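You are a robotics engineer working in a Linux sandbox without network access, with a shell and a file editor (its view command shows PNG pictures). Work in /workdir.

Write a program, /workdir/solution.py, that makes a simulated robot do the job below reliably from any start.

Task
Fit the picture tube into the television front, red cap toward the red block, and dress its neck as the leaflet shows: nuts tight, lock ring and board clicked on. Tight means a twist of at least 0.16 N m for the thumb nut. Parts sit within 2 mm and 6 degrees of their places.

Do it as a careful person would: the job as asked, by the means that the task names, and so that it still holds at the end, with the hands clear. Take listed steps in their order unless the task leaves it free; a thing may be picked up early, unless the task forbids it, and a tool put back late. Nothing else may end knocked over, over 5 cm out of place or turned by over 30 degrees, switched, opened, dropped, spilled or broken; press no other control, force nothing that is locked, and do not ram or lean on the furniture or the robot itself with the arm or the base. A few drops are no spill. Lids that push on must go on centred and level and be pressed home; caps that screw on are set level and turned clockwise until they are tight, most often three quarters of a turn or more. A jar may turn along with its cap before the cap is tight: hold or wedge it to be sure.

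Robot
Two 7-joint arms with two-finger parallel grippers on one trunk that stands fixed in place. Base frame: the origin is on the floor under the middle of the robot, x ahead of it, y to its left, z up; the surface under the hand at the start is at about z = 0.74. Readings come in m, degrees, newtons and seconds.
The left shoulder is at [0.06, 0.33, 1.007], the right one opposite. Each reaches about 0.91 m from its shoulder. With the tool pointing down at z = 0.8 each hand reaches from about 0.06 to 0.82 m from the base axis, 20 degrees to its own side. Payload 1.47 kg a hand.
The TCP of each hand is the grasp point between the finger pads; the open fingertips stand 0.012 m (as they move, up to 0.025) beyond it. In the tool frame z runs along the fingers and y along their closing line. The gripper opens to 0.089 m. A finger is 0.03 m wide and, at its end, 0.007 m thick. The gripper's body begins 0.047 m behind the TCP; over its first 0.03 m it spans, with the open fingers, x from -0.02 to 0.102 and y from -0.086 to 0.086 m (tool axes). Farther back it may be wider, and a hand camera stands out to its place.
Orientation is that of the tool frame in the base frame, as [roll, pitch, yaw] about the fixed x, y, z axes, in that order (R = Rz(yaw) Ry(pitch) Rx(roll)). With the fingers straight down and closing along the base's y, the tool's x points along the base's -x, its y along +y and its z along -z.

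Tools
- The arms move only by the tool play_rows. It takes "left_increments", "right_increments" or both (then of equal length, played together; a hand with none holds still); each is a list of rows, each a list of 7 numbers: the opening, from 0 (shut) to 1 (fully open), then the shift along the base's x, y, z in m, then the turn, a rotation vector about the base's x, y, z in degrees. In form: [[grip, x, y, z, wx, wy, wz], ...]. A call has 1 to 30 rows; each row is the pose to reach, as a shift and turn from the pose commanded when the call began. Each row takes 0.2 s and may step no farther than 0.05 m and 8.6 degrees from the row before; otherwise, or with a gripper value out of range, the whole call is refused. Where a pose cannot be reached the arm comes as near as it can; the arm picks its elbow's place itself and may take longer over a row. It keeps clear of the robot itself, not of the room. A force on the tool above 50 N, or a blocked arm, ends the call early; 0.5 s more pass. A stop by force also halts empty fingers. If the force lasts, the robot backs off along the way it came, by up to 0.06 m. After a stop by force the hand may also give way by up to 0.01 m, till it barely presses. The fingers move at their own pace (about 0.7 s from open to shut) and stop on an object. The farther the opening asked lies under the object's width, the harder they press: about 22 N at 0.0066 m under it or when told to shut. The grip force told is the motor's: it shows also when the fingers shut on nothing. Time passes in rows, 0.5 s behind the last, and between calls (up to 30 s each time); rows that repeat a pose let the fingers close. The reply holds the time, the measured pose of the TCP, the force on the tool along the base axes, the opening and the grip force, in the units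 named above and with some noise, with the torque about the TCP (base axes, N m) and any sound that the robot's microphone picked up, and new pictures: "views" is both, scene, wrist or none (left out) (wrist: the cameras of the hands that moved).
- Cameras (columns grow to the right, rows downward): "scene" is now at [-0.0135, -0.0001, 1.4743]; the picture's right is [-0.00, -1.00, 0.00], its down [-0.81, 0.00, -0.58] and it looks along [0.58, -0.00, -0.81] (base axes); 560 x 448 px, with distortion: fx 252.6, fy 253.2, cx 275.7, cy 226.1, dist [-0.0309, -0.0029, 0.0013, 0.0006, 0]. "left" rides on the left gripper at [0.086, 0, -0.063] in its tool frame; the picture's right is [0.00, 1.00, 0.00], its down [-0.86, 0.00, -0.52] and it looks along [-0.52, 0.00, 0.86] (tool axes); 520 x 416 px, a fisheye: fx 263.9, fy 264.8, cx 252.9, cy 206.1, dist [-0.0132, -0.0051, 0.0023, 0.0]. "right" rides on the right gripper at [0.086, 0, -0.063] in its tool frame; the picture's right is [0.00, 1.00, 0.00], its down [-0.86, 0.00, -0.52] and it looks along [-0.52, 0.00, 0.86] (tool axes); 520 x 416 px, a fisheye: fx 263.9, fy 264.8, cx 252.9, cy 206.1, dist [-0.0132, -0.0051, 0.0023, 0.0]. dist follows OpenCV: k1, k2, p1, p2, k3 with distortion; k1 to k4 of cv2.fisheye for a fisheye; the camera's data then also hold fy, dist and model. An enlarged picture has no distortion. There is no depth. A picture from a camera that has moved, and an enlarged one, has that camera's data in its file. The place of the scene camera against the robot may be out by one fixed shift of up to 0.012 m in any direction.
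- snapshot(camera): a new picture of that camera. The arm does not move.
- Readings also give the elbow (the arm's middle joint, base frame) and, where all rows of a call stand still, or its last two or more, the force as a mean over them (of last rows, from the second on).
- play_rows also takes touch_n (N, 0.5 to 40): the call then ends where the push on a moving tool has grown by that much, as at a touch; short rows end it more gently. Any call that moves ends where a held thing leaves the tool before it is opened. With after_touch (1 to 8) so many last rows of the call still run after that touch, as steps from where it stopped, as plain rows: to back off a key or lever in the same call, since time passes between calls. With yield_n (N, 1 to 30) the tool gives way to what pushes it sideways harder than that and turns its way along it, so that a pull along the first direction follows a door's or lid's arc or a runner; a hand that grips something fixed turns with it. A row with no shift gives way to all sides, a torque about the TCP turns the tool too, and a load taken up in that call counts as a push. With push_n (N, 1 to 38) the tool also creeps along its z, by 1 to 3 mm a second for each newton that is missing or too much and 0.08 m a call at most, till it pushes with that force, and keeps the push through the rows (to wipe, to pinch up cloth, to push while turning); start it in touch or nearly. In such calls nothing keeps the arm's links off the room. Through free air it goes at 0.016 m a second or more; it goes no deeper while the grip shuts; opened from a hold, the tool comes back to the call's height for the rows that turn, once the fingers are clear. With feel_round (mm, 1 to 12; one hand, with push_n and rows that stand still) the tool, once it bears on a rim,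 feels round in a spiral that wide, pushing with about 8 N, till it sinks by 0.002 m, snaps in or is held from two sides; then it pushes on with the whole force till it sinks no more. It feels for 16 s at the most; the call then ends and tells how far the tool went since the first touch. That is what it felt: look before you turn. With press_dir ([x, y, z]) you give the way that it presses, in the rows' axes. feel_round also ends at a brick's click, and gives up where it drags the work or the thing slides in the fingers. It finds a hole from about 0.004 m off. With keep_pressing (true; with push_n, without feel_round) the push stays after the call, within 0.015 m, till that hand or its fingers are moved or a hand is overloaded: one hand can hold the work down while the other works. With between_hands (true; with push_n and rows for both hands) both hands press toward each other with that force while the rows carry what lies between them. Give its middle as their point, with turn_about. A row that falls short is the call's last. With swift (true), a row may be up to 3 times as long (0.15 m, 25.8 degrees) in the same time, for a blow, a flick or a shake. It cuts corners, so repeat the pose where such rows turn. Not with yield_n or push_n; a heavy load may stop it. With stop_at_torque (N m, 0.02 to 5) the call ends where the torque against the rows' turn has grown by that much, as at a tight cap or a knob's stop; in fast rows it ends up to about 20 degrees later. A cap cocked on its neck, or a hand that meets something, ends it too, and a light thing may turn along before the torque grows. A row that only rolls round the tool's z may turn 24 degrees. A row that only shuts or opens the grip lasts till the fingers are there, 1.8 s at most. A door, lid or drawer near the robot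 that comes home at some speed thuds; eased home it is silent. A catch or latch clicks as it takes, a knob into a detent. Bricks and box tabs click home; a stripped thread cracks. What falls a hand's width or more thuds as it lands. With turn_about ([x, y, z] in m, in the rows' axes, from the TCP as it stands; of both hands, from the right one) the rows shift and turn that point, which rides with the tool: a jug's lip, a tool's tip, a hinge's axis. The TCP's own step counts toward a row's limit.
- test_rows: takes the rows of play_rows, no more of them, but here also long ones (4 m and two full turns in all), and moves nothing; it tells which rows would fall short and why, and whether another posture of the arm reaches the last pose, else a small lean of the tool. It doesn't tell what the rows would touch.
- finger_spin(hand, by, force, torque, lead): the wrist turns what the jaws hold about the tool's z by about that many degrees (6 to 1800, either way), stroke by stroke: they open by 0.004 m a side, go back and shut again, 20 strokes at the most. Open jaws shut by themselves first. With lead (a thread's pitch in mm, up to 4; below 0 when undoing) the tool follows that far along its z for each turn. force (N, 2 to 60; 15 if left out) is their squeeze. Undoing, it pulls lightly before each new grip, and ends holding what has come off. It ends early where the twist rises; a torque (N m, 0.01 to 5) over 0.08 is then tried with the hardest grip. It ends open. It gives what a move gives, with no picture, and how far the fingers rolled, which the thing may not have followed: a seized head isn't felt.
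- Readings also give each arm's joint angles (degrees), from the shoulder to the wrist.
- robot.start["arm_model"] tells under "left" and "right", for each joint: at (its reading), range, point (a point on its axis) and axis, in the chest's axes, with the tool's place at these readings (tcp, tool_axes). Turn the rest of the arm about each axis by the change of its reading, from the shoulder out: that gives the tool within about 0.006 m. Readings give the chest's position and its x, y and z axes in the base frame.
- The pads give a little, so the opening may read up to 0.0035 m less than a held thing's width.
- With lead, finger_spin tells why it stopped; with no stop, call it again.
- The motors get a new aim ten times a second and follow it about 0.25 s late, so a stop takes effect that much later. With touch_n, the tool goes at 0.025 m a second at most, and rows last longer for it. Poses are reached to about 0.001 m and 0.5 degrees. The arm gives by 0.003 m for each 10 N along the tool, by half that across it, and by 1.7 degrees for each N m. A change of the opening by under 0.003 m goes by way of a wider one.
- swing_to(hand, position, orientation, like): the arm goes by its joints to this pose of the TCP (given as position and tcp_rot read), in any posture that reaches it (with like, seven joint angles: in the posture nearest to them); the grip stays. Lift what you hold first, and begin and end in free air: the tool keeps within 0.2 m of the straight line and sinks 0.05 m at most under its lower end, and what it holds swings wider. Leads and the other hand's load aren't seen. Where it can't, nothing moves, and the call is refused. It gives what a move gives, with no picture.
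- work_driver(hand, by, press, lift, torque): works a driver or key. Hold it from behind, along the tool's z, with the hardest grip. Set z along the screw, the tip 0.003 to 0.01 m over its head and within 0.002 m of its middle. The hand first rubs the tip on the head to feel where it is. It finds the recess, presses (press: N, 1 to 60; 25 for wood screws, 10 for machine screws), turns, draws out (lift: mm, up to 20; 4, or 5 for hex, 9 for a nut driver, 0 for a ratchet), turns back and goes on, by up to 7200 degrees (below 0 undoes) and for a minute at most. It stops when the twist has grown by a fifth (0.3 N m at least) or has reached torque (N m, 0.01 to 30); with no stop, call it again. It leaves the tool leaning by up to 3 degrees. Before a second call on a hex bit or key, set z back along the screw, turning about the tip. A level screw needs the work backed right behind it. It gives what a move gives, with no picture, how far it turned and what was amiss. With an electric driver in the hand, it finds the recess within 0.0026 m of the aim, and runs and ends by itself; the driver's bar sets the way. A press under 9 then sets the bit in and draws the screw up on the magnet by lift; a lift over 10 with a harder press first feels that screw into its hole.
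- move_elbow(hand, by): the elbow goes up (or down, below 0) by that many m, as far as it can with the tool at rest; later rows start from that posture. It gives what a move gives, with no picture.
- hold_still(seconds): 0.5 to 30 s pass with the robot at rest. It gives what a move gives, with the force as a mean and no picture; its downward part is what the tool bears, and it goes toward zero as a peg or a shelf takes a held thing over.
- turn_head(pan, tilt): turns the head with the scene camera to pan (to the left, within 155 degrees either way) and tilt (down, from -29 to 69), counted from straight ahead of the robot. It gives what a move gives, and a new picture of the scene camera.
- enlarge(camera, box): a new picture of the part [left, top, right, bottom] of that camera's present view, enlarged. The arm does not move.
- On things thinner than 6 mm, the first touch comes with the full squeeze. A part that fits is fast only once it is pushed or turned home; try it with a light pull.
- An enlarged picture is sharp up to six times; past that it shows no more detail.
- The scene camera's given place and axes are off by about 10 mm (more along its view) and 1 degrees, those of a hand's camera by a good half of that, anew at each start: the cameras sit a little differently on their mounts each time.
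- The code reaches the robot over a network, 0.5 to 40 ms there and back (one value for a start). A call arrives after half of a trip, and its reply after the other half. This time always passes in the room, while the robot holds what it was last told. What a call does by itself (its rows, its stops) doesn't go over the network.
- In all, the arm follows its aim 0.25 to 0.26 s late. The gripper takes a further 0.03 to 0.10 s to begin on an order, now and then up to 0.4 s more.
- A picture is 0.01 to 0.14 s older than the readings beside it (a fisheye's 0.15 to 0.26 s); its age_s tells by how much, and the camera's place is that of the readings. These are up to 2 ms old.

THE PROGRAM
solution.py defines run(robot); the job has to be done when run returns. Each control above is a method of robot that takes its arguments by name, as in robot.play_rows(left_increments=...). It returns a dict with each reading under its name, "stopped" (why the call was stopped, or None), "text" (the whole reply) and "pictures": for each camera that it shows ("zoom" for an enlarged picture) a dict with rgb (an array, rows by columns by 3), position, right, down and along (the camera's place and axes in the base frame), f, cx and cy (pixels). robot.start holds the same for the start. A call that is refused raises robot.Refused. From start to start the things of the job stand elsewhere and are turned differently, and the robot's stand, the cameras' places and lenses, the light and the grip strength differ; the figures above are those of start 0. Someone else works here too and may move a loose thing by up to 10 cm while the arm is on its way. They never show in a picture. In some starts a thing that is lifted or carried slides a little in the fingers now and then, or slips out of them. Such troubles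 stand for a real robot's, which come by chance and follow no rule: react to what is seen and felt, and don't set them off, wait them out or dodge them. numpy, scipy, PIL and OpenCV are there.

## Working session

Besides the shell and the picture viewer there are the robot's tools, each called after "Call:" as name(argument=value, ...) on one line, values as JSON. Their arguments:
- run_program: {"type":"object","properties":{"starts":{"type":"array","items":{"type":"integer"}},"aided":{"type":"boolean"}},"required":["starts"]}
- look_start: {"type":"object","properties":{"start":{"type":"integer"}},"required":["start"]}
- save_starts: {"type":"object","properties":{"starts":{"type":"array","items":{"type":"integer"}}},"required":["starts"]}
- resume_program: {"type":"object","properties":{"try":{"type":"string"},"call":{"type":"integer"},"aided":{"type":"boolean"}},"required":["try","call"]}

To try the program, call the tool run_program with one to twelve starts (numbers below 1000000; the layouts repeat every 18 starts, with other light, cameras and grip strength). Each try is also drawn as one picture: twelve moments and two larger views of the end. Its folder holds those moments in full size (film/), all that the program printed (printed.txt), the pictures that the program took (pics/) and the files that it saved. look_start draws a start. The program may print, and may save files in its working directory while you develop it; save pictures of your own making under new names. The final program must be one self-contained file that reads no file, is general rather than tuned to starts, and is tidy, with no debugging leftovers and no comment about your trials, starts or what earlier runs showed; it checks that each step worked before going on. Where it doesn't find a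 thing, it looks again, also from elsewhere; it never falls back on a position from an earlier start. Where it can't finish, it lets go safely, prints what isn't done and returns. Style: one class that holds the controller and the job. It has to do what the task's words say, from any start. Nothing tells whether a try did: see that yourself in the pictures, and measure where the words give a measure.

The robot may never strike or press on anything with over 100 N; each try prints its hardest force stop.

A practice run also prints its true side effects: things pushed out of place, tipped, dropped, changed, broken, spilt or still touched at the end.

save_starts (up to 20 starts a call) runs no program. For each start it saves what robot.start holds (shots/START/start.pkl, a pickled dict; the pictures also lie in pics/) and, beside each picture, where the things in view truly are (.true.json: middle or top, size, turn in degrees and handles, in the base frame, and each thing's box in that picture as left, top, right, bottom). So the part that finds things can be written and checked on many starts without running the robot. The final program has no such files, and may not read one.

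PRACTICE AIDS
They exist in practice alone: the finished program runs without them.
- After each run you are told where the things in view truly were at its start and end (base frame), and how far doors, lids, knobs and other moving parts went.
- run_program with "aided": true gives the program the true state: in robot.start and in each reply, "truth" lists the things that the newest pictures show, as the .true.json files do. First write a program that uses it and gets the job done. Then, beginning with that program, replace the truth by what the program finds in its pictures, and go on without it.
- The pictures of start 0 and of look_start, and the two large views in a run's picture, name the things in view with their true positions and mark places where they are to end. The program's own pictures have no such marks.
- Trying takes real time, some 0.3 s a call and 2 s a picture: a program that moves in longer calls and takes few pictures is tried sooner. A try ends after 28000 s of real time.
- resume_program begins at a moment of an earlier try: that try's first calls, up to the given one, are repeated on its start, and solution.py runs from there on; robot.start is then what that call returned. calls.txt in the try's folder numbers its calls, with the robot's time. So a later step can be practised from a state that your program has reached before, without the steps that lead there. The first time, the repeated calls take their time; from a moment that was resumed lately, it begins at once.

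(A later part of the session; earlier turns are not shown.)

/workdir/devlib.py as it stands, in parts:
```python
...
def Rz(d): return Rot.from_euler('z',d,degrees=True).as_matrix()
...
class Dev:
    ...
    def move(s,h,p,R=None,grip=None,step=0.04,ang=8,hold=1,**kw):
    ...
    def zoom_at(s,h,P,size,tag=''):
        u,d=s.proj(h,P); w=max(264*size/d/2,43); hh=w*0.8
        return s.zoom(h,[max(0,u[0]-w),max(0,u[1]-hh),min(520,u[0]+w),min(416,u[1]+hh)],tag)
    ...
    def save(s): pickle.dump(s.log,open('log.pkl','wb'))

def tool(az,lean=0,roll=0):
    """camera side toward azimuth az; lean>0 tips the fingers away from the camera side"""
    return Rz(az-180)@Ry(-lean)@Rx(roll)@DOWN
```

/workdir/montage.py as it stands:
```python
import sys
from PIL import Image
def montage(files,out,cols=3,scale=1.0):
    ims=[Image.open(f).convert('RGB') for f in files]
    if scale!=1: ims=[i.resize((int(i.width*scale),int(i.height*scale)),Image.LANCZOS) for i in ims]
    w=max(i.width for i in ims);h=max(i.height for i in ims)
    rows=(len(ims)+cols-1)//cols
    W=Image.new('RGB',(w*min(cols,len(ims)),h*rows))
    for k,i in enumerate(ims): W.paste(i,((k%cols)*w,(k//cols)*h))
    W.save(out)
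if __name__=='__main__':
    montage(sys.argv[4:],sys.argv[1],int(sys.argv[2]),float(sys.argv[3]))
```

```bash
cd /workdir; cut -c1-700 runs/006*/printed.txt | head -80
```

```text
{'stopped': None, 'text': 'left hand would fall short: row 2, 3 (row 2: the arm is stretched; short by 0.237 m and 0.0 degrees; another posture of the arm reaches the last pose)', 'left hand would fall short': 'row 2, 3 (row 2: the arm is stretched; short by 0.237 m and 0.0 degrees; another posture of the arm reaches the last pose)', 'pictures': {}}
{'stopped': None, 'text': 'every row is in reach', 'every row is in reach': '', 'pictures': {}}
right to [ 0.35 -0.35  1.05] err mm [-0.6  0.1  0.2] deg [ 0.01 -0.22  0.1 ] J [35.5, -43.8, -27.2, 135.3, -18.5, 85.2, -103.5] F [-1.4, 0.5, -0.5] w 0.0886
left to [0.34 0.2  1.  ] err mm [ 0.8  0.2 -0.6] deg [-0.3 -0.2 -0.1] J [18.0, -33.6, 5.5, 141.8, 3.4, 71.4, -68.5] F [-0.3, -0.4, 0.7] w 0.0886
left to [0.34 0.2  0.98] err mm [ 0.4  0.6 -0.6] deg [-0.2 -0.1 -0.1] J [18.1, -32.9, 5.6, 144.6, 3.4, 68.1, -68.6] F [0.2, -0.1, -0.1] w 0.0886
   corr [-0.4 -0.6  0.6] -> [ 0.5 -0.3  0.3] [-179.9, -0.2, -90.1] 7.3
   corr [-0.5  0.3 -0.3] -> [-0.6 -0.5  0.5] [-179.9, -0.2, -90.1] 8.2
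   corr [ 0.6  0.5 -0.5] -> [-0.8 -0.3 -0.6] [-179.9, -0.2, -90.1] 9.1
   corr [0.8 0.3 0.6] -> [0.4 0.6 0.3] [-179.9, -0.2, -90.1] 10.0
left to [0.35  0.193 0.96 ] err mm [-0.5  0.1 -1.2] deg [-0.1  0.  -0.1] J [18.3, -29.4, 6.2, 145.6, 3.5, 63.7, -68.0] F [0.0, 0.4, 0.7] w 0.0886
   corr [ 0.5 -0.1  1.2] -> [0.3 0.  0.3] [-179.9, -0.2, -90.1] 11.8
   corr [-0.3  0.  -0.3] -> [0.3 0.  0.3] [-179.9, -0.2, -90.1] 12.7
   corr [-0.3  0.  -0.3] -> [0.3 0.  0.3] [-179.9, -0.2, -90.1] 13.6
   corr [-0.3  0.  -0.3] -> [0.3 0.  0.3] [-179.9, -0.2, -90.1] 14.5
left to [0.36  0.186 0.94 ] err mm [ 0.8 -0.5  0.1] deg [-0.1  0.  -0.1] J [18.3, -25.3, 6.8, 145.8, 3.5, 59.3, -67.5] F [0.7, 0.2, -0.6] w 0.0886
   corr [-0.8  0.5 -0.1] -> [-0.3 -0.4  0.1] [-179.9, -0.2, -90.1] 16.3
   corr [ 0.3  0.4 -0.1] -> [-0.2  0.8  0.2] [-179.9, -0.2, -90.1] 17.2
   corr [ 0.2 -0.8 -0.2] -> [-0.2 -0.3  0. ] [-179.9, -0.2, -90.1] 18.1
   corr [0.2 0.3 0. ] -> [0.3 0.1 0.1] [-179.9, -0.2, -90.1] 19.0
[0.3603, 0.1859, 0.9402] [-179.9, -0.2, -90.1] [-1.2, -0.4, 0.4] [0.0, -0.02, 0.0]
[0.3603, 0.1859, 0.9402] [-179.9, -0.2, -90.1] [-1.3, -0.6, 0.1] [-0.01, -0.02, 0.02]
[0.3603, 0.1859, 0.9402] [-179.9, -0.2, -90.1] [1.0, -0.8, -0.5] [0.03, 0.0, 0.0]
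[0.3603, 0.1859, 0.9402] [-179.9, -0.2, -90.1] [-1.1, -0.9, -0.5] [-0.02, -0.02, 0.01]
t: 23.0
left_position: [0.3603, 0.1859, 0.9402]
left_tcp_rot: [-179.9, -0.2, -90.1]
left_force: [-1.1, -0.9, -0.5]
left_mean force: [0.28, 0.02, -0.09]
left_moment: [-0.02, -0.02, 0.01]
left_grip_width: 0.0886
left_finger_force: 0.0
left_joint angles: [18.3, -25.5, 6.7, 145.9, 3.5, 59.3, -67.5]
left_elbow: [-0.0166, 0.3495, 1.2921]
right_position: [0.3495, -0.3499, 1.0502]
right_tcp_rot: [179.8, 0.1, 120.2]
right_force: [-0.7, 0.3, -0.3]
right_mean force: [-0.05, -0.15, 0.13]
right_moment: [0.04, 0.04, -0.01]
right_grip_width: 0.0886
right_finger_force: 0.0
right_joint angles: [35.5, -43.8, -27.2, 135.3, -18.5, 85.2, -103.5]
right_elbow: [-0.067, -0.4454, 1.2514]
chest position: [-0.0002, 0.0001, 1.007]
chest axes: [[1.0, 0.0, 0.0], [0.0, 1.0, 0.0], [0.0, 0.0, 1.0]]
head pan, tilt: [-0.2, 54.7]
left to [0.34  0.271 0.924] err mm [-1.2 -0.3 -0.4] deg [-0.2 -0.1 -0.1] J [13.5, -35.3, -1.6, 155.6, -0.8, 59.5, -77.4] F [-1.0, 0.4, 0.3] w 0.0886
left to [0.39  0.331 0.874] err mm [-1.3  0.1 -0.6] deg [-0.2  0.  -0.1] J [9.3, -19.9, -9.8, 153.2, -4.3, 46.5, -87.0] F [-0.4, 1.0, 0.6] w 0.0886
left to [0.29  0.231 0.874] err mm [-1.   0.7  0.2] deg [-0.1 -0.1 -0.1] J [19.7, -39.9, 3.8, 166.9, 3.1, 52.8, -69.4] F [-0.1, 0.1, -0.6] w 0.0886
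left to [0.34   0.2974 0.9172] err mm [-0.5  2.6  1.5] deg [-0.2   0.09 -0.17] J [9.5, -30.6, 9.8, 153.7, -15.5, 63.6, -64.6] F [-0.5, -0.2, -0.3] w 0.0886
left to [0.3201 0.2617 0.884 ] err mm [ 0.5 -0.8 -0.8] deg [0.05 0.22 0.1 ] J [4.8, -35.4, 10.5, 162.3, 7.5, 53.1, -31.1] F [-0.2, 1.0, -0.8] w 0.0886
left to [0.314 0.245 0.884] err mm [-0.4  0.2  0.3] deg [-0.2 -0.2  0.3] J [-1.0, -38.0, 20.2, 162.6, 15.3, 54.4, 6.4] F [0.0, -0.8, -1.0] w 0.0886
left to [0.3233 0.2251 0.884 ] err mm [ 0.1  0.1 -0.1] deg [ 0.08 -0.06  0.1 ] J [-10.4, -36.8, 32.8, 159.3, 23.2, 55.1, 53.2] F [-0.5, 0.1, 0.8] w 0.0886
left to [0.314  0.2287 0.8861] err mm [ 0.2  0.2 -0.1] deg [ 0.3  0.1 -0. ] J [2.6, -37.7, 9.7, 164.4, 25.8, 53.2, -5.2] F [0.2, -0.7, -0.3] w 0.0886
left to [0.3411 0.2757 0.8861] err mm [ 0.7 -1.  -0. ] deg [ 0.19 -0.12 -0.  ] J [6.0, -41.2, 13.4, 168.7, -3.5, 41.4, -40.6] F [1.1, 0.5, -0.6] w 0.0886
left to [0.3599 0.2617 0.884 ] err mm [-0.   0.2 -0.3] deg [-0.22 -0.05  0.1 ] J [26.9, -26.4, -14.4, 156.0, -8.1, 49.8, -120.7] F [-0.1, 0.6, -0.4] w 0.0886
left to [0.34 0.4  1.05] err mm [0.2 0.1 0.4] deg [-0.15 -0.26  0.  ] J [12.3, -40.6, -18.7, 135.9, -12.0, 83.0, -120.7] F [-0.5, 0.7, -1.2] w 0.0886
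right to [ 0.415 -0.266  0.915] err mm [-0.1 -0.6 -0.3] deg [-0.   0.   0.2] J [36.0, -19.1, -24.9, 143.6, -9.8, 54.3, -72.1] F [0.1, 0.5, 0.9] w 0.0886
right to [ 0.365 -0.326  0.865] err mm [-1.6  1.7 -1. ] deg [ 0.1 -0.1  0.2] J [29.9, -27.2, -30.2, 158.1, -18.2, 47.3, -75.2] F [0.5, -0.8, -0.4] w 0.0886
right to [ 0.465 -0.226  0.865] err mm [-0.7  1.   1.3] deg [-0.   0.   0.3] J [41.8, -1.7, -27.2, 136.7, -1.1, 44.8, -74.8] F [-0.7, 0.1, 0.4] w 0.0886
right to [ 0.415  -0.2924  0.9082] err mm [-0.5  0.2  1.1] deg [ 0.1  -0.19 -0.03] J [39.0, -14.4, -21.3, 141.1, -27.5, 61.9, -56.1] F [-0.3, -0.5, -0.4] w 0.0886
right to [ 0.3951 -0.2567  0.875 ] err mm [-0.4  0.3 -0.1] deg [-0.06  0.08 -0.  ] J [34.0, -17.8, -21.7, 150.3, -9.0, 46.8, -20.5] F [0.0, 0.1, -0.2] w 0.0886
right to [ 0.389 -0.24   0.875] err mm [ 0.1 -0.1 -0.3] deg [-0.   0.  -0.2] J [30.6, -17.6, -15.4, 150.7, -6.3, 46.5, 20.4] F [-0.5, -0.4, -0.3] w 0.0886
right to [ 0.3983 -0.2201  0.875 ] err mm [ 0.1 -0.3  0.1] deg [ 0.08  0.06 -0.  ] J [24.3, -14.2, -6.4, 148.1, -2.0, 46.1, 69.4] F [0.0, 0.1, 0.6] w 0.0886
right to [ 0.389  -0.2563  0.8771] err mm [ 0.5 -0.4 -0.5] deg [ 0.3 -0.1  0.2] J [26.3, -14.2, -6.0, 147.4, -19.2, 53.4, 32.7] F [0.0, -0.6, -0.5] w 0.0886
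right to [ 0.3879 -0.2544  0.8771] err mm [-0.4  0.2 -0.1] deg [ 0.17 -0.1   0.1 ] J [38.0, -10.6, -30.0, 141.5, 4.9, 59.5, -54.0] F [-0.1, -0.2, 0.0] w 0.0886
right to [ 0.4349 -0.2567  0.875 ] err mm [-0.3 -0.4 -0.1] deg [-0.15  0.13 -0.1 ] J [43.0, -10.4, -31.7, 142.9, -7.7, 46.4, -122.9] F [0.1, -0.3, 0.1] w 0.0886
1.11 times; it has an f, cx and cy of its own
```

```bash
cd /workdir; python3 montage.py pics/m.png 7 0.5 runs/006_start3/pics/*zoom*.png; cat > vis.py <<'E'
import numpy as np, cv2
from scipy.spatial.transform import Rotation as Rot
from scipy.optimize import least_squares
from scipy import ndimage
class View:
    def __init__(s,pic,corr=None):
        s.pic=pic; s.rgb=np.asarray(pic['rgb']); 
        A=np.array([pic['right'],pic['down'],pic['along']],float)
        u,_,vt=np.linalg.svd(A); s.A0=u@vt; s.c0=np.array(pic['position'],float)
        s.f=np.array([pic['f'],pic.get('fy',pic['f'])]); s.pp=np.array([pic['cx'],pic['cy']])
        s.model=pic.get('model'); s.k=np.array(pic.get('dist',[0]*5),float)
        s.set(np.zeros(6) if corr is None else corr)
    def set(s,corr):
        s.c=s.c0+s.A0.T@corr[:3]; s.A=Rot.from_rotvec(corr[3:6]).as_matrix()@s.A0
        s.ex=np.array(corr[6:]) if len(corr)>6 else None
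        return s
    def project(s,P):
        v=(np.asarray(P,float)-s.c)@s.A.T
        if s.model=='fisheye':
            r=np.hypot(v[...,0],v[...,1]); t=np.arctan2(r,v[...,2]); k=s.k
            xy=v[...,:2]*(t*(1+k[0]*t**2+k[1]*t**4+k[2]*t**6+k[3]*t**8)/np.maximum(r,1e-9))[...,None]
        else:
            xy=v[...,:2]/v[...,2:]
            if s.model:
                k=s.k;x,y=xy[...,0],xy[...,1];r2=x*x+y*y;g=1+k[0]*r2+k[1]*r2**2+k[4]*r2**3
                xy=np.stack([x*g+2*k[2]*x*y+k[3]*(r2+2*x*x),y*g+k[2]*(r2+2*y*y)+2*k[3]*x*y],-1)
        return xy*s.f+s.pp
    def ray(s,uv):
        xy=(np.asarray(uv,float)-s.pp)/s.f
        if s.model=='fisheye':
            d=np.linalg.norm(xy,axis=-1);t=d.copy();k=s.k
            for _ in range(8): t=d/(1+k[0]*t**2+k[1]*t**4+k[2]*t**6+k[3]*t**8)
            v=np.concatenate([xy*(np.sin(t)/np.maximum(d,1e-9))[...,None],np.cos(t)[...,None]],-1)
        else:
            if s.model: xy=cv2.undistortPoints(xy.reshape(-1,1,2),np.eye(3),s.k).reshape(xy.shape)
            v=np.concatenate([xy,np.ones(xy.shape[:-1]+(1,))],-1)
        v=v@s.A; return v/np.linalg.norm(v,axis=-1,keepdims=True)
    def at(s,uv,z):
        v=s.ray(uv); return s.c+v*((z-s.c[2])/v[...,2])[...,None]
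    def sample(s,uv,img=None):
        img=s.rgb if img is None else img
        return cv2.remap(img,uv[...,0].astype(np.float32),uv[...,1].astype(np.float32),cv2.INTER_LINEAR)
    def top(s,c,z,half,res):
        g=np.arange(-half,half+res/2,res); X,Y=np.meshgrid(g,g)
        P=np.stack([c[0]+X,c[1]-Y,np.full_like(X,z)],-1)
        return s.sample(s.project(P))
E
cat > cal1.py <<'E'
import pickle,sys
from vis import *
log=pickle.load(open('runs/006_start3/log.pkl','rb'))
for tag,z,P0,r0 in (('nut:left',0.767,[0.34,0.245,0.767],0.0033),('spacer:right',0.758,[0.415,-0.24,0.758],0.0195)):
    V=[View(l['pic']) for l in log if l['tag']==tag]
    obs=[]
    for v in V:
        lab=cv2.cvtColor(v.rgb,cv2.COLOR_RGB2LAB).astype(np.float32)
        Rr=cv2.GaussianBlur(v.rgb[...,0].astype(np.float32),(0,0),1)
        hi=np.percentile(Rr,97)
        m=(Rr>0.72*hi).astype(np.uint8)
        n,L,st,ce=cv2.connectedComponentsWithStats(m); k=1+np.argmax(st[1:,4])
        cs,hier=cv2.findContours((L==k).astype(np.uint8),cv2.RETR_CCOMP,cv2.CHAIN_APPROX_NONE)
        cs=sorted(cs,key=cv2.contourArea)[::-1][:2]
        obs.append([c[:,0,:].astype(float)[::3] for c in cs])
        print(v.f,v.pp,[np.round((v.at(c,z)[:,:2].mean(0)-P0[:2])*1000,2) for c in obs[-1]],[np.round(np.linalg.norm(v.at(c,z)-v.at(c,z).mean(0),axis=1).mean()*1000,2) for c in obs[-1]])
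    def cen(x):
        out=[]
        for v,o in zip(V,obs):
            v.set(x[:6]); pts=v.at(o[0],x[8])[:,:2]
            A=np.c_[2*pts,np.ones(len(pts))]; c=np.linalg.lstsq(A,(pts**2).sum(1),rcond=None)[0]
            out.append(c[:2]-x[6:8])
        return np.array(out)
    r=least_squares(lambda x:np.r_[cen(x).ravel()/1e-4,x[:3]/0.005,x[3:6]/0.01],np.r_[np.zeros(6),P0],x_scale=1e-3)
    print(np.round(r.x[:3]*1000,2),np.round(np.degrees(r.x[3:6]),2),np.round(r.x[6:],5)); print(np.round(cen(r.x)*1000,2).T)
    print('sd',np.round(np.sqrt(np.diag(np.linalg.inv(r.jac.T@r.jac)))*1000,2))
    np.save('corr3_'+tag.split(':')[1],r.x[:6])
E
python3 cal1.py
```

```text
[1491.1 1491.1] [259.1 684.9] [array([-5.83, -2.11]), array([-5.8 , -1.97])] [np.float64(10.9), np.float64(3.38)]
[1130.5 1130.5] [-165.   980.3] [array([-5.03, -0.78]), array([-5.  , -0.52])] [np.float64(10.86), np.float64(3.35)]
[1465.8 1465.8] [641.7 281.5] [array([-7.75, -4.  ]), array([-7.8 , -3.91])] [np.float64(10.83), np.float64(3.33)]
[1228.2 1228.2] [ 259.2 1197.9] [array([-5.99, -0.33]), array([-6.01,  0.02])] [np.float64(10.88), np.float64(3.37)]
[1512.9 1512.9] [253.  600.5] [array([-2.24, -6.07]), array([-2.41, -5.92])] [np.float64(10.87), np.float64(3.35)]
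[1512.9 1512.9] [253.  609.6] [array([ 1.95, -5.85]), array([ 1.76, -5.86])] [np.float64(10.88), np.float64(3.36)]
[1512.9 1512.9] [246.9 603.9] [array([ 5.72, -1.22]), array([ 5.58, -1.47])] [np.float64(10.85), np.float64(3.34)]
[1408.1 1408.1] [626.4 575.9] [array([ 1.63, -6.28]), array([ 1.49, -6.38])] [np.float64(10.97), np.float64(3.39)]
[1394.9 1394.9] [-133.7  563.1] [array([-2.1 , -4.43]), array([-2.11, -4.26])] [np.float64(10.77), np.float64(3.29)]
[1512.9 1512.9] [246.9 603.9] [array([-6.7 ,  2.13]), array([-7.76,  4.98])] [np.float64(10.28), np.float64(1.15)]
[-7.84  4.9  -4.58] [-0.29 -0.62 -0.16] [0.33925 0.24507 0.7675 ]
[[ 0.03 -0.34 -0.08  0.44 -0.18 -0.21  0.44  0.    0.18 -0.28]
 [ 0.21  0.15 -0.08  0.1  -0.07 -0.45 -0.02  0.43  0.25 -0.52]]
sd [0.47 0.46 0.22 2.3  2.21 1.09 0.05 0.04 0.28]
[1486.9 1486.9] [247.2 696.3] [array([5.03, 2.32]), array([4.85, 1.99])] [np.float64(19.81), np.float64(15.19)]
[1078.8 1078.8] [-169.9  935.5] [array([6.55, 3.64]), array([6.56, 3.36])] [np.float64(20.0), np.float64(15.23)]
[1474.2 1474.2] [631.3 275.7] [array([ 3.28, -0.31])] [np.float64(17.98)]
[1235.5 1235.5] [ 253.  1177.8] [array([6.21, 5.6 ]), array([-13.26,   6.76])] [np.float64(17.6), np.float64(0.22)]
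[1512.9 1512.9] [246.9 610. ] [array([ 5.06, -2.14]), array([ 4.84, -2.3 ])] [np.float64(19.96), np.float64(15.23)]
[1512.9 1512.9] [253.  603.9] [array([ 3.32, -4.71]), array([ 2.39, -4.76])] [np.float64(19.38), np.float64(15.28)]
[1512.9 1512.9] [253.  603.9] [array([-1.04, -5.18]), array([-1.14, -5.04])] [np.float64(19.97), np.float64(15.26)]
[1410.1 1410.1] [632.1 567.9] [array([ 3.08, -2.42])] [np.float64(17.84)]
[1393.1 1393.1] [-133.5  568.6] [array([ 6.72, -0.69]), array([ 6.6 , -0.88])] [np.float64(19.78), np.float64(15.13)]
[1512.9 1512.9] [240.9 606.6] [array([-0.34,  4.3 ]), array([-0.13,  4.08])] [np.float64(19.82), np.float64(15.15)]
[-4.58  1.21  6.73] [-0.19 -0.23  0.09] [ 0.41556 -0.2407   0.75817]
[[ 0.53  0.07  0.49  0.61 -0.2   0.43 -0.24 -0.08 -0.16 -1.44]
 [ 0.09 -0.29 -0.75 -0.16 -0.03  0.12  0.2   0.5   0.19  0.13]]
sd [0.44 0.41 0.22 2.25 2.18 1.1  0.04 0.04 0.28]
```

View /workdir/pics/m.png

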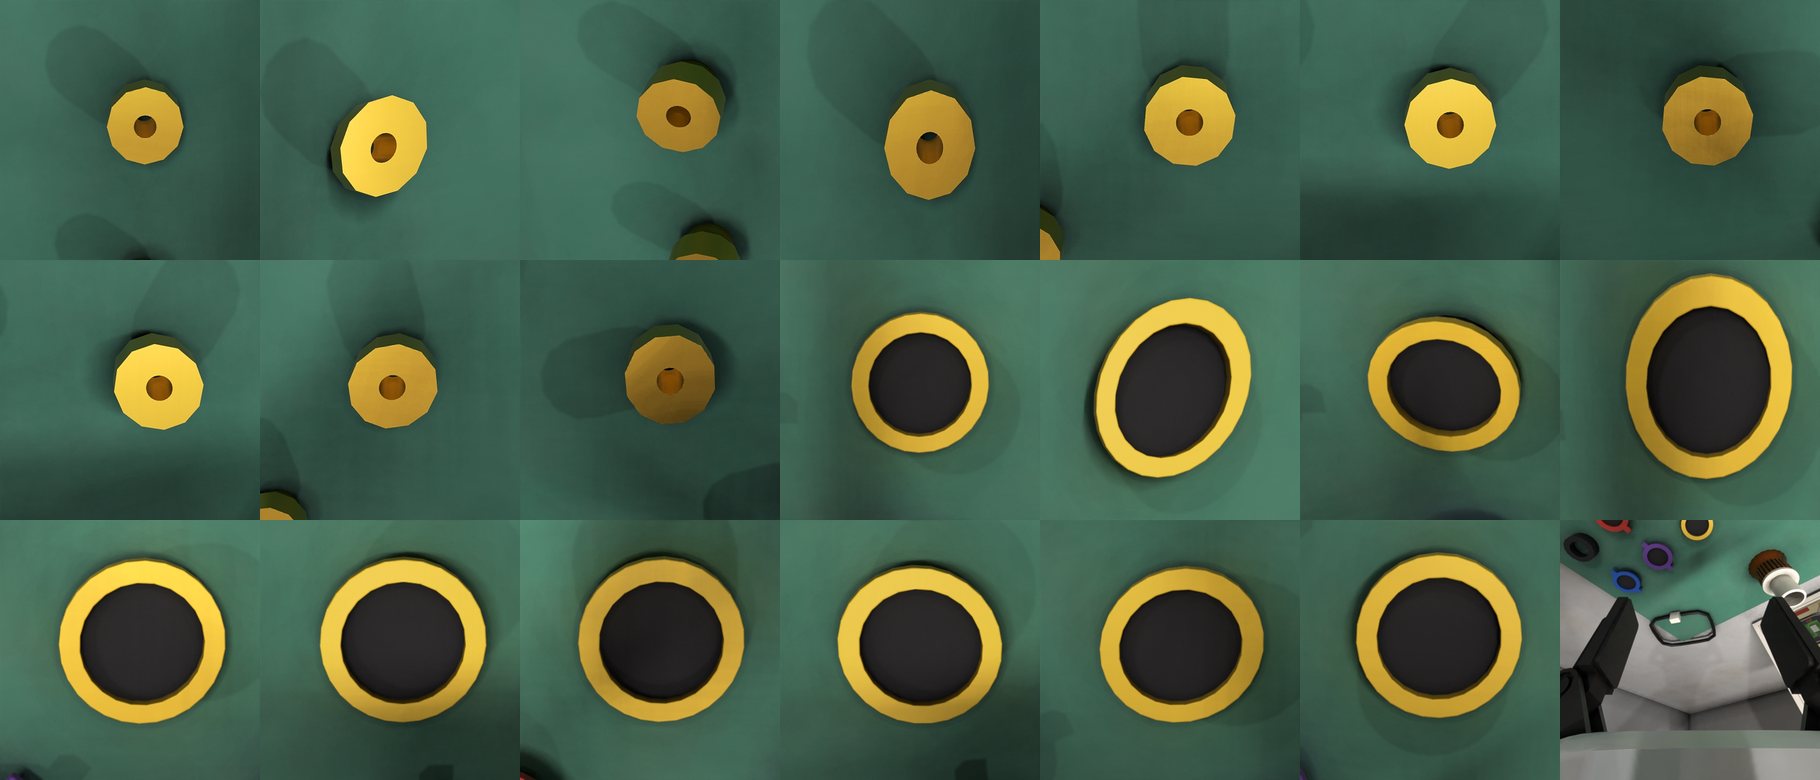

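```bash
cd /workdir; cat >> vis.py <<'E'
def circle(r,z=0,n=48,c=(0,0),a0=0,a1=360):
    a=np.radians(a0+(a1-a0)*(np.arange(n)+.5)/n)
    return np.c_[c[0]+r*np.cos(a),c[1]+r*np.sin(a),np.full(n,z),-np.sin(a),np.cos(a),np.zeros(n)]
def tone(rgb,s=1.0):
    return cv2.GaussianBlur(np.log(rgb.astype(np.float32)+20),(0,0),s)
def edges(v,P,T,reach):
    uv=v.project(P); t=v.project(P+1e-4*T)-uv; t/=np.linalg.norm(t,axis=1,keepdims=True)
    n=np.c_[t[:,1],-t[:,0]]
    if not hasattr(v,'lin'): v.lin=cv2.GaussianBlur(v.rgb.astype(np.float32),(0,0),1.0)
    s=np.arange(-reach-1,reach+1.01,0.5)
    prof=sum(v.sample(uv[:,None]+s[None,:,None]*n[:,None]+k*t[:,None],v.lin) for k in(-1.5,0,1.5))/3
    g=np.linalg.norm(prof[:,2:]-prof[:,:-2],axis=2); s=s[1:-1]
    k=1+np.argmax(g[:,1:-1]*np.exp(-0.5*(s[1:-1]/reach)**2),1); i=np.arange(len(k))
    a,b,c=g[i,k-1],g[i,k],g[i,k+1]
    off=s[k]+0.5*np.clip(0.5*(a-c)/np.minimum(a-2*b+c,-1e-6),-1,1)
    return uv+off[:,None]*n,n,b
E
cat > cal2.py <<'E'
import pickle,sys
from vis import *
log=pickle.load(open('runs/006_start3/log.pkl','rb'))
for tag,z,P0,rs in (('nut:left',0.767,[0.34,0.245,0.767],[0.0033,0.0111]),('spacer:right',0.758,[0.415,-0.24,0.758],[0.015,0.0194])):
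    V=[View(l['pic'],np.load('corr3_'+tag.split(':')[1]+'.npy')) for l in log if l['tag']==tag]
    obs=[]
    for v in V:
        x=np.r_[P0[:2],rs]
        def mod(x): return np.vstack([circle(x[2],z,48,x[:2]),circle(x[3],z,96,x[:2])])
        for reach in(10,6,4,4):
            M=mod(x); e,n,w=edges(v,M[:,:3],M[:,3:],reach)
            r=least_squares(lambda x:((v.project(mod(x)[:,:3])-e)*n).sum(1),x,x_scale=1e-3,loss='soft_l1'); x=r.x
        print(np.round((x[:2]-P0[:2])*1000,2),np.round(x[2:]*1000,2),np.round(np.std(r.fun),2))
        obs.append(v.project(np.r_[x[:2],z]))
    def cen(x):
        out=[]
        for v,o in zip(V,obs):
            v.set(x[:6]); out.append(v.at(o,x[8])[:2]-x[6:8])
        return np.array(out)
    r=least_squares(lambda x:np.r_[cen(x).ravel()/1e-4,x[:3]/0.005,x[3:6]/0.01],np.r_[np.zeros(6),P0],x_scale=1e-3)
    print(np.round(r.x[:3]*1000,2),np.round(np.degrees(r.x[3:6]),2),np.round(r.x[6:],5)); print(np.round(cen(r.x)*1000,2).T)
    np.save('corr3_'+tag.split(':')[1],r.x[:6])
    h=tag.split(':')[1]
    for l in log:
        if l['tag']==tag:
            p=np.array(l['read'][h+'_position']);R=Rot.from_euler('xyz',l['read'][h+'_tcp_rot'],degrees=True).as_matrix()
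            print(np.round(R.T@(l['pic']['position']-p)*1000,2),np.round(R.T@l['pic']['along'],4),np.round(R.T@l['pic']['right'],4))
E
python3 cal2.py
```

```text
[-0.74  0.44] [ 3.39 11.32] 0.62
[-1.27  0.23] [ 3.43 11.43] 0.76
[-0.74  0.31] [ 3.37 11.26] 0.65
[-0.37  0.34] [ 3.42 11.38] 0.8
[-1.1   0.12] [ 3.4  11.34] 0.74
[-1.14 -0.4 ] [ 3.4  11.35] 0.73
[-0.44 -0.15] [ 3.41 11.34] 0.73
[-0.93  0.47] [ 3.39 11.32] 0.72
[-0.69  0.48] [ 3.41 11.35] 0.7
[-0.37  0.51] [ 3.4  11.32] 0.75
[-7.2   3.47 -4.62] [ 0.05 -0.39 -0.1 ] [0.33948 0.24516 0.76731]
[[ 0.11 -0.3  -0.12  0.28 -0.17 -0.26  0.18  0.    0.28 -0.  ]
 [ 0.19 -0.07 -0.26  0.07 -0.14 -0.38  0.09  0.4   0.12 -0.02]]
[ 85.82   0.34 -63.9 ] [-5.160e-01 -4.000e-04  8.566e-01] [-1.6e-03  1.0e+00 -5.0e-04]
[ 86.13   0.35 -64.2 ] [-0.5166 -0.001   0.8562] [-1.6e-03  1.0e+00  2.0e-04]
[ 85.91   0.64 -63.85] [-0.5168 -0.0009  0.8561] [-1.8e-03  1.0e+00  1.0e-04]
[ 85.91   0.35 -63.67] [-0.5162 -0.0011  0.8565] [-5.e-04  1.e+00  1.e-03]
[ 85.68   0.11 -63.9 ] [-5.173e-01 -4.000e-04  8.558e-01] [-1.300e-03  9.999e-01 -2.000e-04]
[ 8.593e+01 -3.000e-02 -6.400e+01] [-5.175e-01 -1.000e-04  8.557e-01] [-1.1e-03  1.0e+00 -5.0e-04]
[ 86.14  -0.63 -63.85] [-0.5175 -0.      0.8558] [-1.4e-03  1.0e+00 -7.0e-04]
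[ 85.79  -0.1  -63.86] [-5.167e-01  5.000e-04  8.563e-01] [-7.000e-04  9.999e-01 -1.100e-03]
[ 86.04  -0.12 -63.75] [-5.161e-01  2.000e-04  8.565e-01] [-1.200e-03  9.999e-01 -9.000e-04]
[ 8.629e+01  5.000e-02 -6.395e+01] [-0.517  -0.0011  0.856 ] [-2.e-03  1.e+00  2.e-04]
[ 1.   -0.74] [14.64 19.5 ] 0.25
[ 0.7  -1.01] [14.67 19.55] 0.26
[ 0.94 -1.8 ] [14.67 19.56] 0.27
[ 0.89 -1.22] [14.78 19.69] 0.4
[ 0.28 -0.84] [14.64 19.5 ] 0.28
[-0.07 -0.71] [14.64 19.49] 0.27
[ 0.26 -0.46] [14.65 19.5 ] 0.3
[-0.03 -0.34] [14.65 19.51] 0.28
[ 0.42 -0.65] [14.64 19.49] 0.25
[-0.78 -0.69] [14.55 19.38] 0.3
[-4.35  0.74  6.43] [-0.04 -0.11  0.01] [ 0.41542 -0.24071  0.75859]
[[ 0.47  0.14  0.44  0.55  0.01 -0.23  0.07 -0.07  0.05 -1.44]
 [ 0.1  -0.3  -0.66 -0.27  0.09  0.08  0.1   0.48  0.23  0.13]]
[ 85.3   0.4 -62.8] [-5.177e-01 -3.000e-04  8.555e-01] [-1.1e-03  1.0e+00 -3.0e-04]
[ 85.21   0.41 -62.75] [-5.181e-01 -6.000e-04  8.553e-01] [-0.001  1.     0.   ]
[ 85.3    0.25 -63.  ] [-5.178e-01 -3.000e-04  8.555e-01] [-1.7e-03  1.0e+00 -6.0e-04]
[ 8.566e+01 -6.000e-02 -6.302e+01] [-0.5184 -0.0014  0.8552] [-1.5e-03  1.0e+00  7.0e-04]
[ 86.15   0.97 -62.65] [-0.5176 -0.0009  0.8555] [-2.2e-03  1.0e+00 -3.0e-04]
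[ 86.5   0.7 -62.8] [-0.5177 -0.0009  0.8555] [-0.0017  1.      0.    ]
[ 86.94   0.33 -62.75] [-5.172e-01  5.000e-04  8.559e-01] [-5.e-04  1.e+00 -9.e-04]
[ 86.56   0.59 -62.55] [-0.5172  0.001   0.8559] [-3.0e-04  1.0e+00 -1.2e-03]
[ 85.95   0.6  -63.11] [-0.5174 -0.0016  0.8558] [-2.3e-03  1.0e+00  3.0e-04]
[ 85.39  -0.35 -62.9 ] [-0.5172 -0.0012  0.8558] [-1.4e-03  1.0e+00  4.0e-04]
```

```bash
cd /workdir; cat > cal3.py <<'E'
import pickle,sys
from vis import *
log=pickle.load(open('runs/006_start3/log.pkl','rb'))
A_t=np.array([[0,1,0],[-0.856,0,-0.517],[-0.517,0,0.856]]);u,_,vt=np.linalg.svd(A_t);A_t=u@vt
for tag,z,P0,rs in (('nut:left',0.767,[0.34,0.245,0.767],[0.0034,0.0113]),('spacer:right',0.758,[0.415,-0.24,0.758],[0.0146,0.0195])):
    h=tag.split(':')[1]
    L=[l for l in log if l['tag']==tag]
    V=[View(l['pic'],np.load('corr3_'+h+'.npy')) for l in L]
    obs=[]
    for v in V:
        x=np.r_[P0[:2],rs]
        def mod(x): return np.vstack([circle(x[2],z,48,x[:2]),circle(x[3],z,96,x[:2])])
        for reach in(10,6,4,4):
            M=mod(x); e,n,w=edges(v,M[:,:3],M[:,3:],reach)
            r=least_squares(lambda x:((v.project(mod(x)[:,:3])-e)*n).sum(1),x,x_scale=1e-3,loss='soft_l1'); x=r.x
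        obs.append(v.project(np.r_[x[:2],z]))
    for mode in ('pic','toolpos','tool'):
      for v,l in zip(V,L):
        p=np.array(l['read'][h+'_position']);R=Rot.from_euler('xyz',l['read'][h+'_tcp_rot'],degrees=True).as_matrix()
        if mode=='toolpos': v.c0=p+(v.A0.T@A_t)@np.array([0.086,0,-0.063])
        if mode=='tool': v.c0=p+R@np.array([0.086,0,-0.063]); v.A0=A_t@R.T
      def cen(x):
        out=[]
        for v,o in zip(V,obs):
            v.set(x[:6]); out.append(v.at(o,x[8])[:2]-x[6:8])
        return np.array(out)
      r=least_squares(lambda x:np.r_[cen(x).ravel()/1e-4,x[:3]/0.005,x[3:6]/0.01],np.r_[np.zeros(6),P0],x_scale=1e-3)
      print(mode,np.round(r.x[:3]*1000,2),np.round(np.degrees(r.x[3:6]),2),np.round(r.x[6:],5)); print(np.round(cen(r.x)*1000,2).T)
    for l in L:
        p=np.array(l['read'][h+'_position']);R=Rot.from_euler('xyz',l['read'][h+'_tcp_rot'],degrees=True).as_matrix()
        print(np.round((l['pic']['position']-p-R@np.array([0.086,0,-0.063]))*1000,2),np.round(Rot.from_matrix(View(l['pic']).A0.T@A_t@R.T).as_rotvec(degrees=True),2),l['pic']['age_s'])
E
python3 cal3.py
```

```text
pic [-7.2   3.46 -4.62] [ 0.05 -0.39 -0.1 ] [0.33948 0.24516 0.76731]
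[[ 0.11 -0.3  -0.12  0.28 -0.17 -0.26  0.18  0.    0.28 -0.01]
 [ 0.19 -0.07 -0.26  0.07 -0.14 -0.38  0.09  0.4   0.12 -0.02]]
toolpos [-7.14  3.13 -4.93] [ 0.13 -0.35 -0.01] [0.33988 0.24506 0.76666]
[[ 0.16 -0.14  0.1   0.36 -0.04 -0.29  0.26 -0.1   0.03 -0.33]
 [ 0.07 -0.06 -0.32  0.19 -0.27 -0.21 -0.09  0.4   0.2   0.1 ]]
tool [-7.59  3.82 -4.88] [-0.05 -0.48 -0.08] [0.33983 0.24513 0.76671]
[[ 0.16 -0.12  0.05  0.28 -0.   -0.22  0.26 -0.17  0.05 -0.27]
 [ 0.09 -0.12 -0.31  0.19 -0.33 -0.23 -0.1   0.46  0.27  0.08]]
[-0.34  0.18  0.9 ] [-0.07  0.02 -0.09] 0.234
[-0.35 -0.12  1.2 ] [-0.03 -0.01 -0.09] 0.244
[-0.64  0.09  0.85] [-0.01 -0.   -0.1 ] 0.255
[-0.35 -0.14  0.66] [-0.05 -0.04 -0.05] 0.232
[-0.32  0.12  0.9 ] [ 0.    0.02 -0.07] 0.242
[-0.08  0.03  1.  ] [-0.03  0.03 -0.07] 0.253
[-0.39  0.51  0.85] [-0.05 -0.01 -0.08] 0.23
[-0.21  0.31  0.81] [-0.06 -0.04 -0.04] 0.251
[-0.05 -0.07  0.75] [-0.06  0.03 -0.08] 0.228
[-0.26 -0.14  0.95] [-0.01 -0.01 -0.11] 0.239
pic [-4.34  0.73  6.42] [-0.04 -0.11  0.01] [ 0.41542 -0.24071  0.75859]
[[ 0.47  0.14  0.44  0.55  0.01 -0.23  0.07 -0.07  0.05 -1.44]
 [ 0.1  -0.3  -0.66 -0.27  0.1   0.08  0.1   0.48  0.23  0.13]]
toolpos [-4.44  0.49  6.23] [-0.01 -0.12  0.08] [ 0.41508 -0.23988  0.75865]
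[[ 0.31 -0.02  0.55  0.87 -0.23 -0.16  0.27 -0.19  0.11 -1.5 ]
 [ 0.2   0.04 -0.55 -0.43 -0.   -0.06  0.18  0.53 -0.01  0.1 ]]
tool [-4.59  0.38  6.46] [ 0.01 -0.16  0.01] [ 0.41511 -0.23982  0.75856]
[[ 0.31 -0.04  0.54  0.9  -0.27 -0.14  0.28 -0.21  0.1  -1.48]
 [ 0.2   0.05 -0.54 -0.41  0.01 -0.12  0.2   0.53  0.    0.08]]
[ 0.4 -0.7 -0.2] [-0.05 -0.02 -0.06] 0.245
[ 0.41 -0.79 -0.25] [-0.07  0.   -0.06] 0.246
[ 0.25 -0.7   0.  ] [-0.05 -0.04 -0.1 ] 0.256
[-0.06 -0.31  0.13] [-0.09  0.01 -0.09] 0.243
[ 0.74 -0.65 -0.35] [-0.04  0.02 -0.13] 0.24
[ 0.5 -0.7 -0.2] [ 0.    0.05 -0.1 ] 0.251
[ 0.35 -0.94 -0.25] [-0.02  0.05 -0.03] 0.261
[ 0.56 -0.69 -0.29] [-0.07  0.01 -0.02] 0.239
[ 0.5  -0.34 -0.05] [-0.05  0.05 -0.12] 0.259
[ 0.24 -0.66 -0.1 ] [-0.03  0.   -0.08] 0.237
```

```bash
cd /workdir; cat > e.py <<'E'
def run(robot):
    d=Dev(robot)
    d.move('left',[0.34,0.4,1.05],tool(240))
    P=[0.415,-0.24,0.758]
    def view(az,lean,roll,off,hz,tag='spacer',pre=None):
        R=tool(az,lean,roll)
        cam=np.array(P)+Rz(az)@np.array([off[1],off[0],hz+0.05])
        p=cam-R@np.array([0.086,0,-0.063])
        if pre is not None: d.move('right',p+np.array(pre),R)
        d.move('right',p,R,hold=1)
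        a=np.array(d.last['right_position'])
        d.last=robot.hold_still(seconds=0.8)
        print('   drift',np.round((d.last['right_position']-a)*1000,1))
        d.zoom_at('right',P,0.06,tag)
    for a in [(90,0,0,[0,0.06],0.17),(90,0,0,[0.05,0.0],0.12),(90,0,0,[-0.05,0.1],0.12),(90,20,0,[0,0.05],0.13),(40,0,0,[0,0.06],0.13),(0,0,0,[0,0.06],0.13),(-50,0,0,[0,0.06],0.13),(0,0,15,[0,0.06],0.13),(60,0,-15,[0,0.06],0.13),(140,0,0,[0,0.06],0.13)]:
        view(*a)
    for pre in ([0.03,0,0],[-0.03,0,0],[0,0.03,0],[0,-0.03,0],[0,0,0.03],[0,0,-0.03]):
        view(90,0,0,[0,0.06],0.13,pre=pre)
    # slow approaches
    rng=np.random.default_rng(0)
    for step in (0.02,0.005,0.002,0.001):
        for k in range(3):
            p=np.array([0.45,-0.2,0.9])+rng.uniform(-0.05,0.05,3)*[1,1,0]
            d.move('right',p+[0,0,0.02])
            print('step',step); d.move('right',p,step=step,hold=2)
    d.save()
E
cat devlib.py e.py > solution.py
```

```text
(no output)
```

Call:
run_program(starts=[3])

```text
start 3: the program ran to its end; ended at 104 s after 79 calls; force stops 0; side effects: none; picture: runs/007_start3/film.png
truly, at the start (base frame, m): television front middle [0.465, 0.015, 0.764], turned -90.0 degrees; picture tube middle [0.485, 0.275, 0.839], turned -90.0 degrees; degaussing coil middle [0.567, -0.4, 0.755], turned 65.0 degrees; deflection yoke middle [0.535, -0.2, 0.781], turned -90.0 degrees; purple magnet ring middle [0.34, -0.24, 0.756], turned 0.0 degrees; purple magnet ring middle [0.415, -0.31, 0.756], turned 0.0 degrees; red magnet ring middle [0.415, -0.17, 0.756], turned 0.0 degrees; red magnet ring middle [0.34, -0.31, 0.756], turned 0.0 degrees; blue magnet ring middle [0.415, -0.38, 0.756], turned 0.0 degrees;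 blue magnet ring middle [0.34, -0.17, 0.756], turned 0.0 degrees; spacer ring middle [0.415, -0.24, 0.756], turned -90.0 degrees; thumb nut middle [0.34, 0.365, 0.757], turned -90.0 degrees; thumb nut middle [0.34, 0.305, 0.757], turned -90.0 degrees; thumb nut middle [0.34, 0.245, 0.757], turned -90.0 degrees; thumb nut middle [0.352, 0.183, 0.757], turned -63.0 degrees; lock ring middle [0.34, -0.38, 0.753], turned -90.0 degrees
truly, at the end (base frame, m): television front middle [0.465, 0.015, 0.764], turned -90.0 degrees; picture tube middle [0.485, 0.275, 0.839], turned -90.0 degrees; degaussing coil middle [0.567, -0.4, 0.755], turned 65.0 degrees; deflection yoke middle [0.535, -0.2, 0.781], turned -90.0 degrees; purple magnet ring middle [0.34, -0.24, 0.756], turned 0.0 degrees; purple magnet ring middle [0.415, -0.31, 0.756], turned 0.0 degrees; red magnet ring middle [0.415, -0.17, 0.756], turned 0.0 degrees; red magnet ring middle [0.34, -0.31, 0.756], turned 0.0 degrees; blue magnet ring middle [0.415, -0.38, 0.756], turned 0.0 degrees; blue magnet ring middle [0.34, -0.17, 0.756], turned 0.0 degrees; spacer ring middle [0.415, -0.24, 0.756], turned -90.0 degrees; thumb nut middle [0.34, 0.365, 0.757], turned -90.0 degrees; thumb nut middle [0.34, 0.305, 0.757], turned -90.0 degrees; thumb nut middle [0.34, 0.245, 0.757], turned -90.0 degrees; thumb nut middle [0.352, 0.183, 0.757], turned -63.0 degrees; lock ring middle [0.34, -0.38, 0.753], turned -90.0 degrees
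0.1 -0.1] J [40.4, -4.1, -29.1, 129.1, -2.7, 54.6, -77.1] F [0.6, 0.0, -0.3] w 0.0886
step 0.005
right to [ 0.4857 -0.2466  0.9   ] err mm [ 1.1 -2.6  0. ] deg [0. 0. 0.] J [40.2, -2.0, -29.2, 130.6, -1.6, 51.2, -78.1] F [-0.3, 0.2, 0.8] w 0.0886
right to [ 0.4176 -0.1637  0.92  ] err mm [-0.3 -3.1 -1.3] deg [-0.1 -0.1  0. ] J [49.5, -12.3, -24.0, 137.2, -6.4, 54.3, -60.3] F [-0.8, 0.6, 0.1] w 0.0886
step 0.005
right to [ 0.4176 -0.1637  0.9   ] err mm [ 1.1 -3.1  0.2] deg [ 0.  -0.1  0. ] J [49.4, -10.1, -24.4, 138.6, -5.6, 51.0, -61.1] F [0.3, -0.2, 0.0] w 0.0886
right to [ 0.43   -0.2077  0.92  ] err mm [ 1.2 -3.6 -1.1] deg [ 0.  -0.1  0. ] J [46.0, -13.3, -27.2, 137.7, -7.6, 54.5, -66.2] F [-0.2, -0.4, 0.4] w 0.0886
step 0.002
right to [ 0.43   -0.2077  0.9   ] err mm [ 0.9 -2.5  0.2] deg [ 0.  -0.1  0. ] J [46.0, -11.4, -27.4, 139.4, -7.0, 51.0, -66.6] F [0.6, 0.4, 0.2] w 0.0886
right to [ 0.4124 -0.1829  0.92  ] err mm [ 0.7 -2.7  0.5] deg [ 0.  -0.1  0. ] J [47.2, -14.8, -23.9, 139.1, -7.6, 54.8, -61.7] F [-0.4, 0.4, 0.5] w 0.0886
step 0.002
right to [ 0.4124 -0.1829  0.9   ] err mm [ 1.  -2.9  0.6] deg [ 0.  -0.1  0. ] J [47.1, -12.8, -24.3, 140.9, -7.0, 51.1, -62.3] F [0.6, 1.0, -0.1] w 0.0886
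right to [ 0.4615 -0.2116  0.92  ] err mm [ 1.8 -3.3  0.3] deg [0. 0. 0.] J [45.0, -7.0, -28.3, 131.8, -4.3, 54.6, -70.7] F [-0.8, 0.6, -0.7] w 0.0886
step 0.002
right to [ 0.4615 -0.2116  0.9   ] err mm [ 1.4 -2.4  0.3] deg [ 0.  -0.1  0. ] J [44.9, -5.1, -28.4, 133.6, -3.4, 51.0, -71.3] F [0.1, -0.2, 0.1] w 0.0886
right to [ 0.4981 -0.1814  0.92  ] err mm [ 0.6 -3.3 -0.1] deg [0. 0. 0.] J [45.6, 1.9, -27.4, 123.0, 0.8, 55.4, -72.4] F [-0.9, -0.4, -0.2] w 0.0886
step 0.001
right to [ 0.4981 -0.1814  0.9   ] err mm [ 1.7 -2.9 -0.3] deg [ 0.  -0.1  0. ] J [45.2, 3.9, -27.1, 124.5, 2.0, 52.2, -73.2] F [-0.5, -0.1, -0.5] w 0.0886
right to [ 0.4688 -0.2111  0.92  ] err mm [ 0.7 -3.1 -1.2] deg [ 0.  -0.1  0. ] J [44.0, -5.6, -27.6, 130.8, -3.5, 54.3, -71.5] F [0.1, -0.7, -0.1] w 0.0886
step 0.001
right to [ 0.4688 -0.2111  0.9   ] err mm [ 0.6 -2.9  0.3] deg [ 0.  -0.1  0. ] J [43.8, -3.8, -27.7, 132.4, -2.5, 51.1, -72.3] F [0.4, -0.7, -0.2] w 0.0886
right to [ 0.4721 -0.1975  0.92  ] err mm [ 0.5 -2.8  0.7] deg [ 0.  -0.1  0. ] J [44.4, -4.3, -26.5, 129.2, -2.6, 54.8, -70.5] F [0.4, -0.5, 0.6] w 0.0886
step 0.001
right to [ 0.4721 -0.1975  0.9   ] err mm [ 1.2 -2.9  0.2] deg [0. 0. 0.] J [44.2, -2.2, -26.5, 130.8, -1.5, 51.3, -71.4] F [-0.5, 0.5, -0.4] w 0.0886
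```

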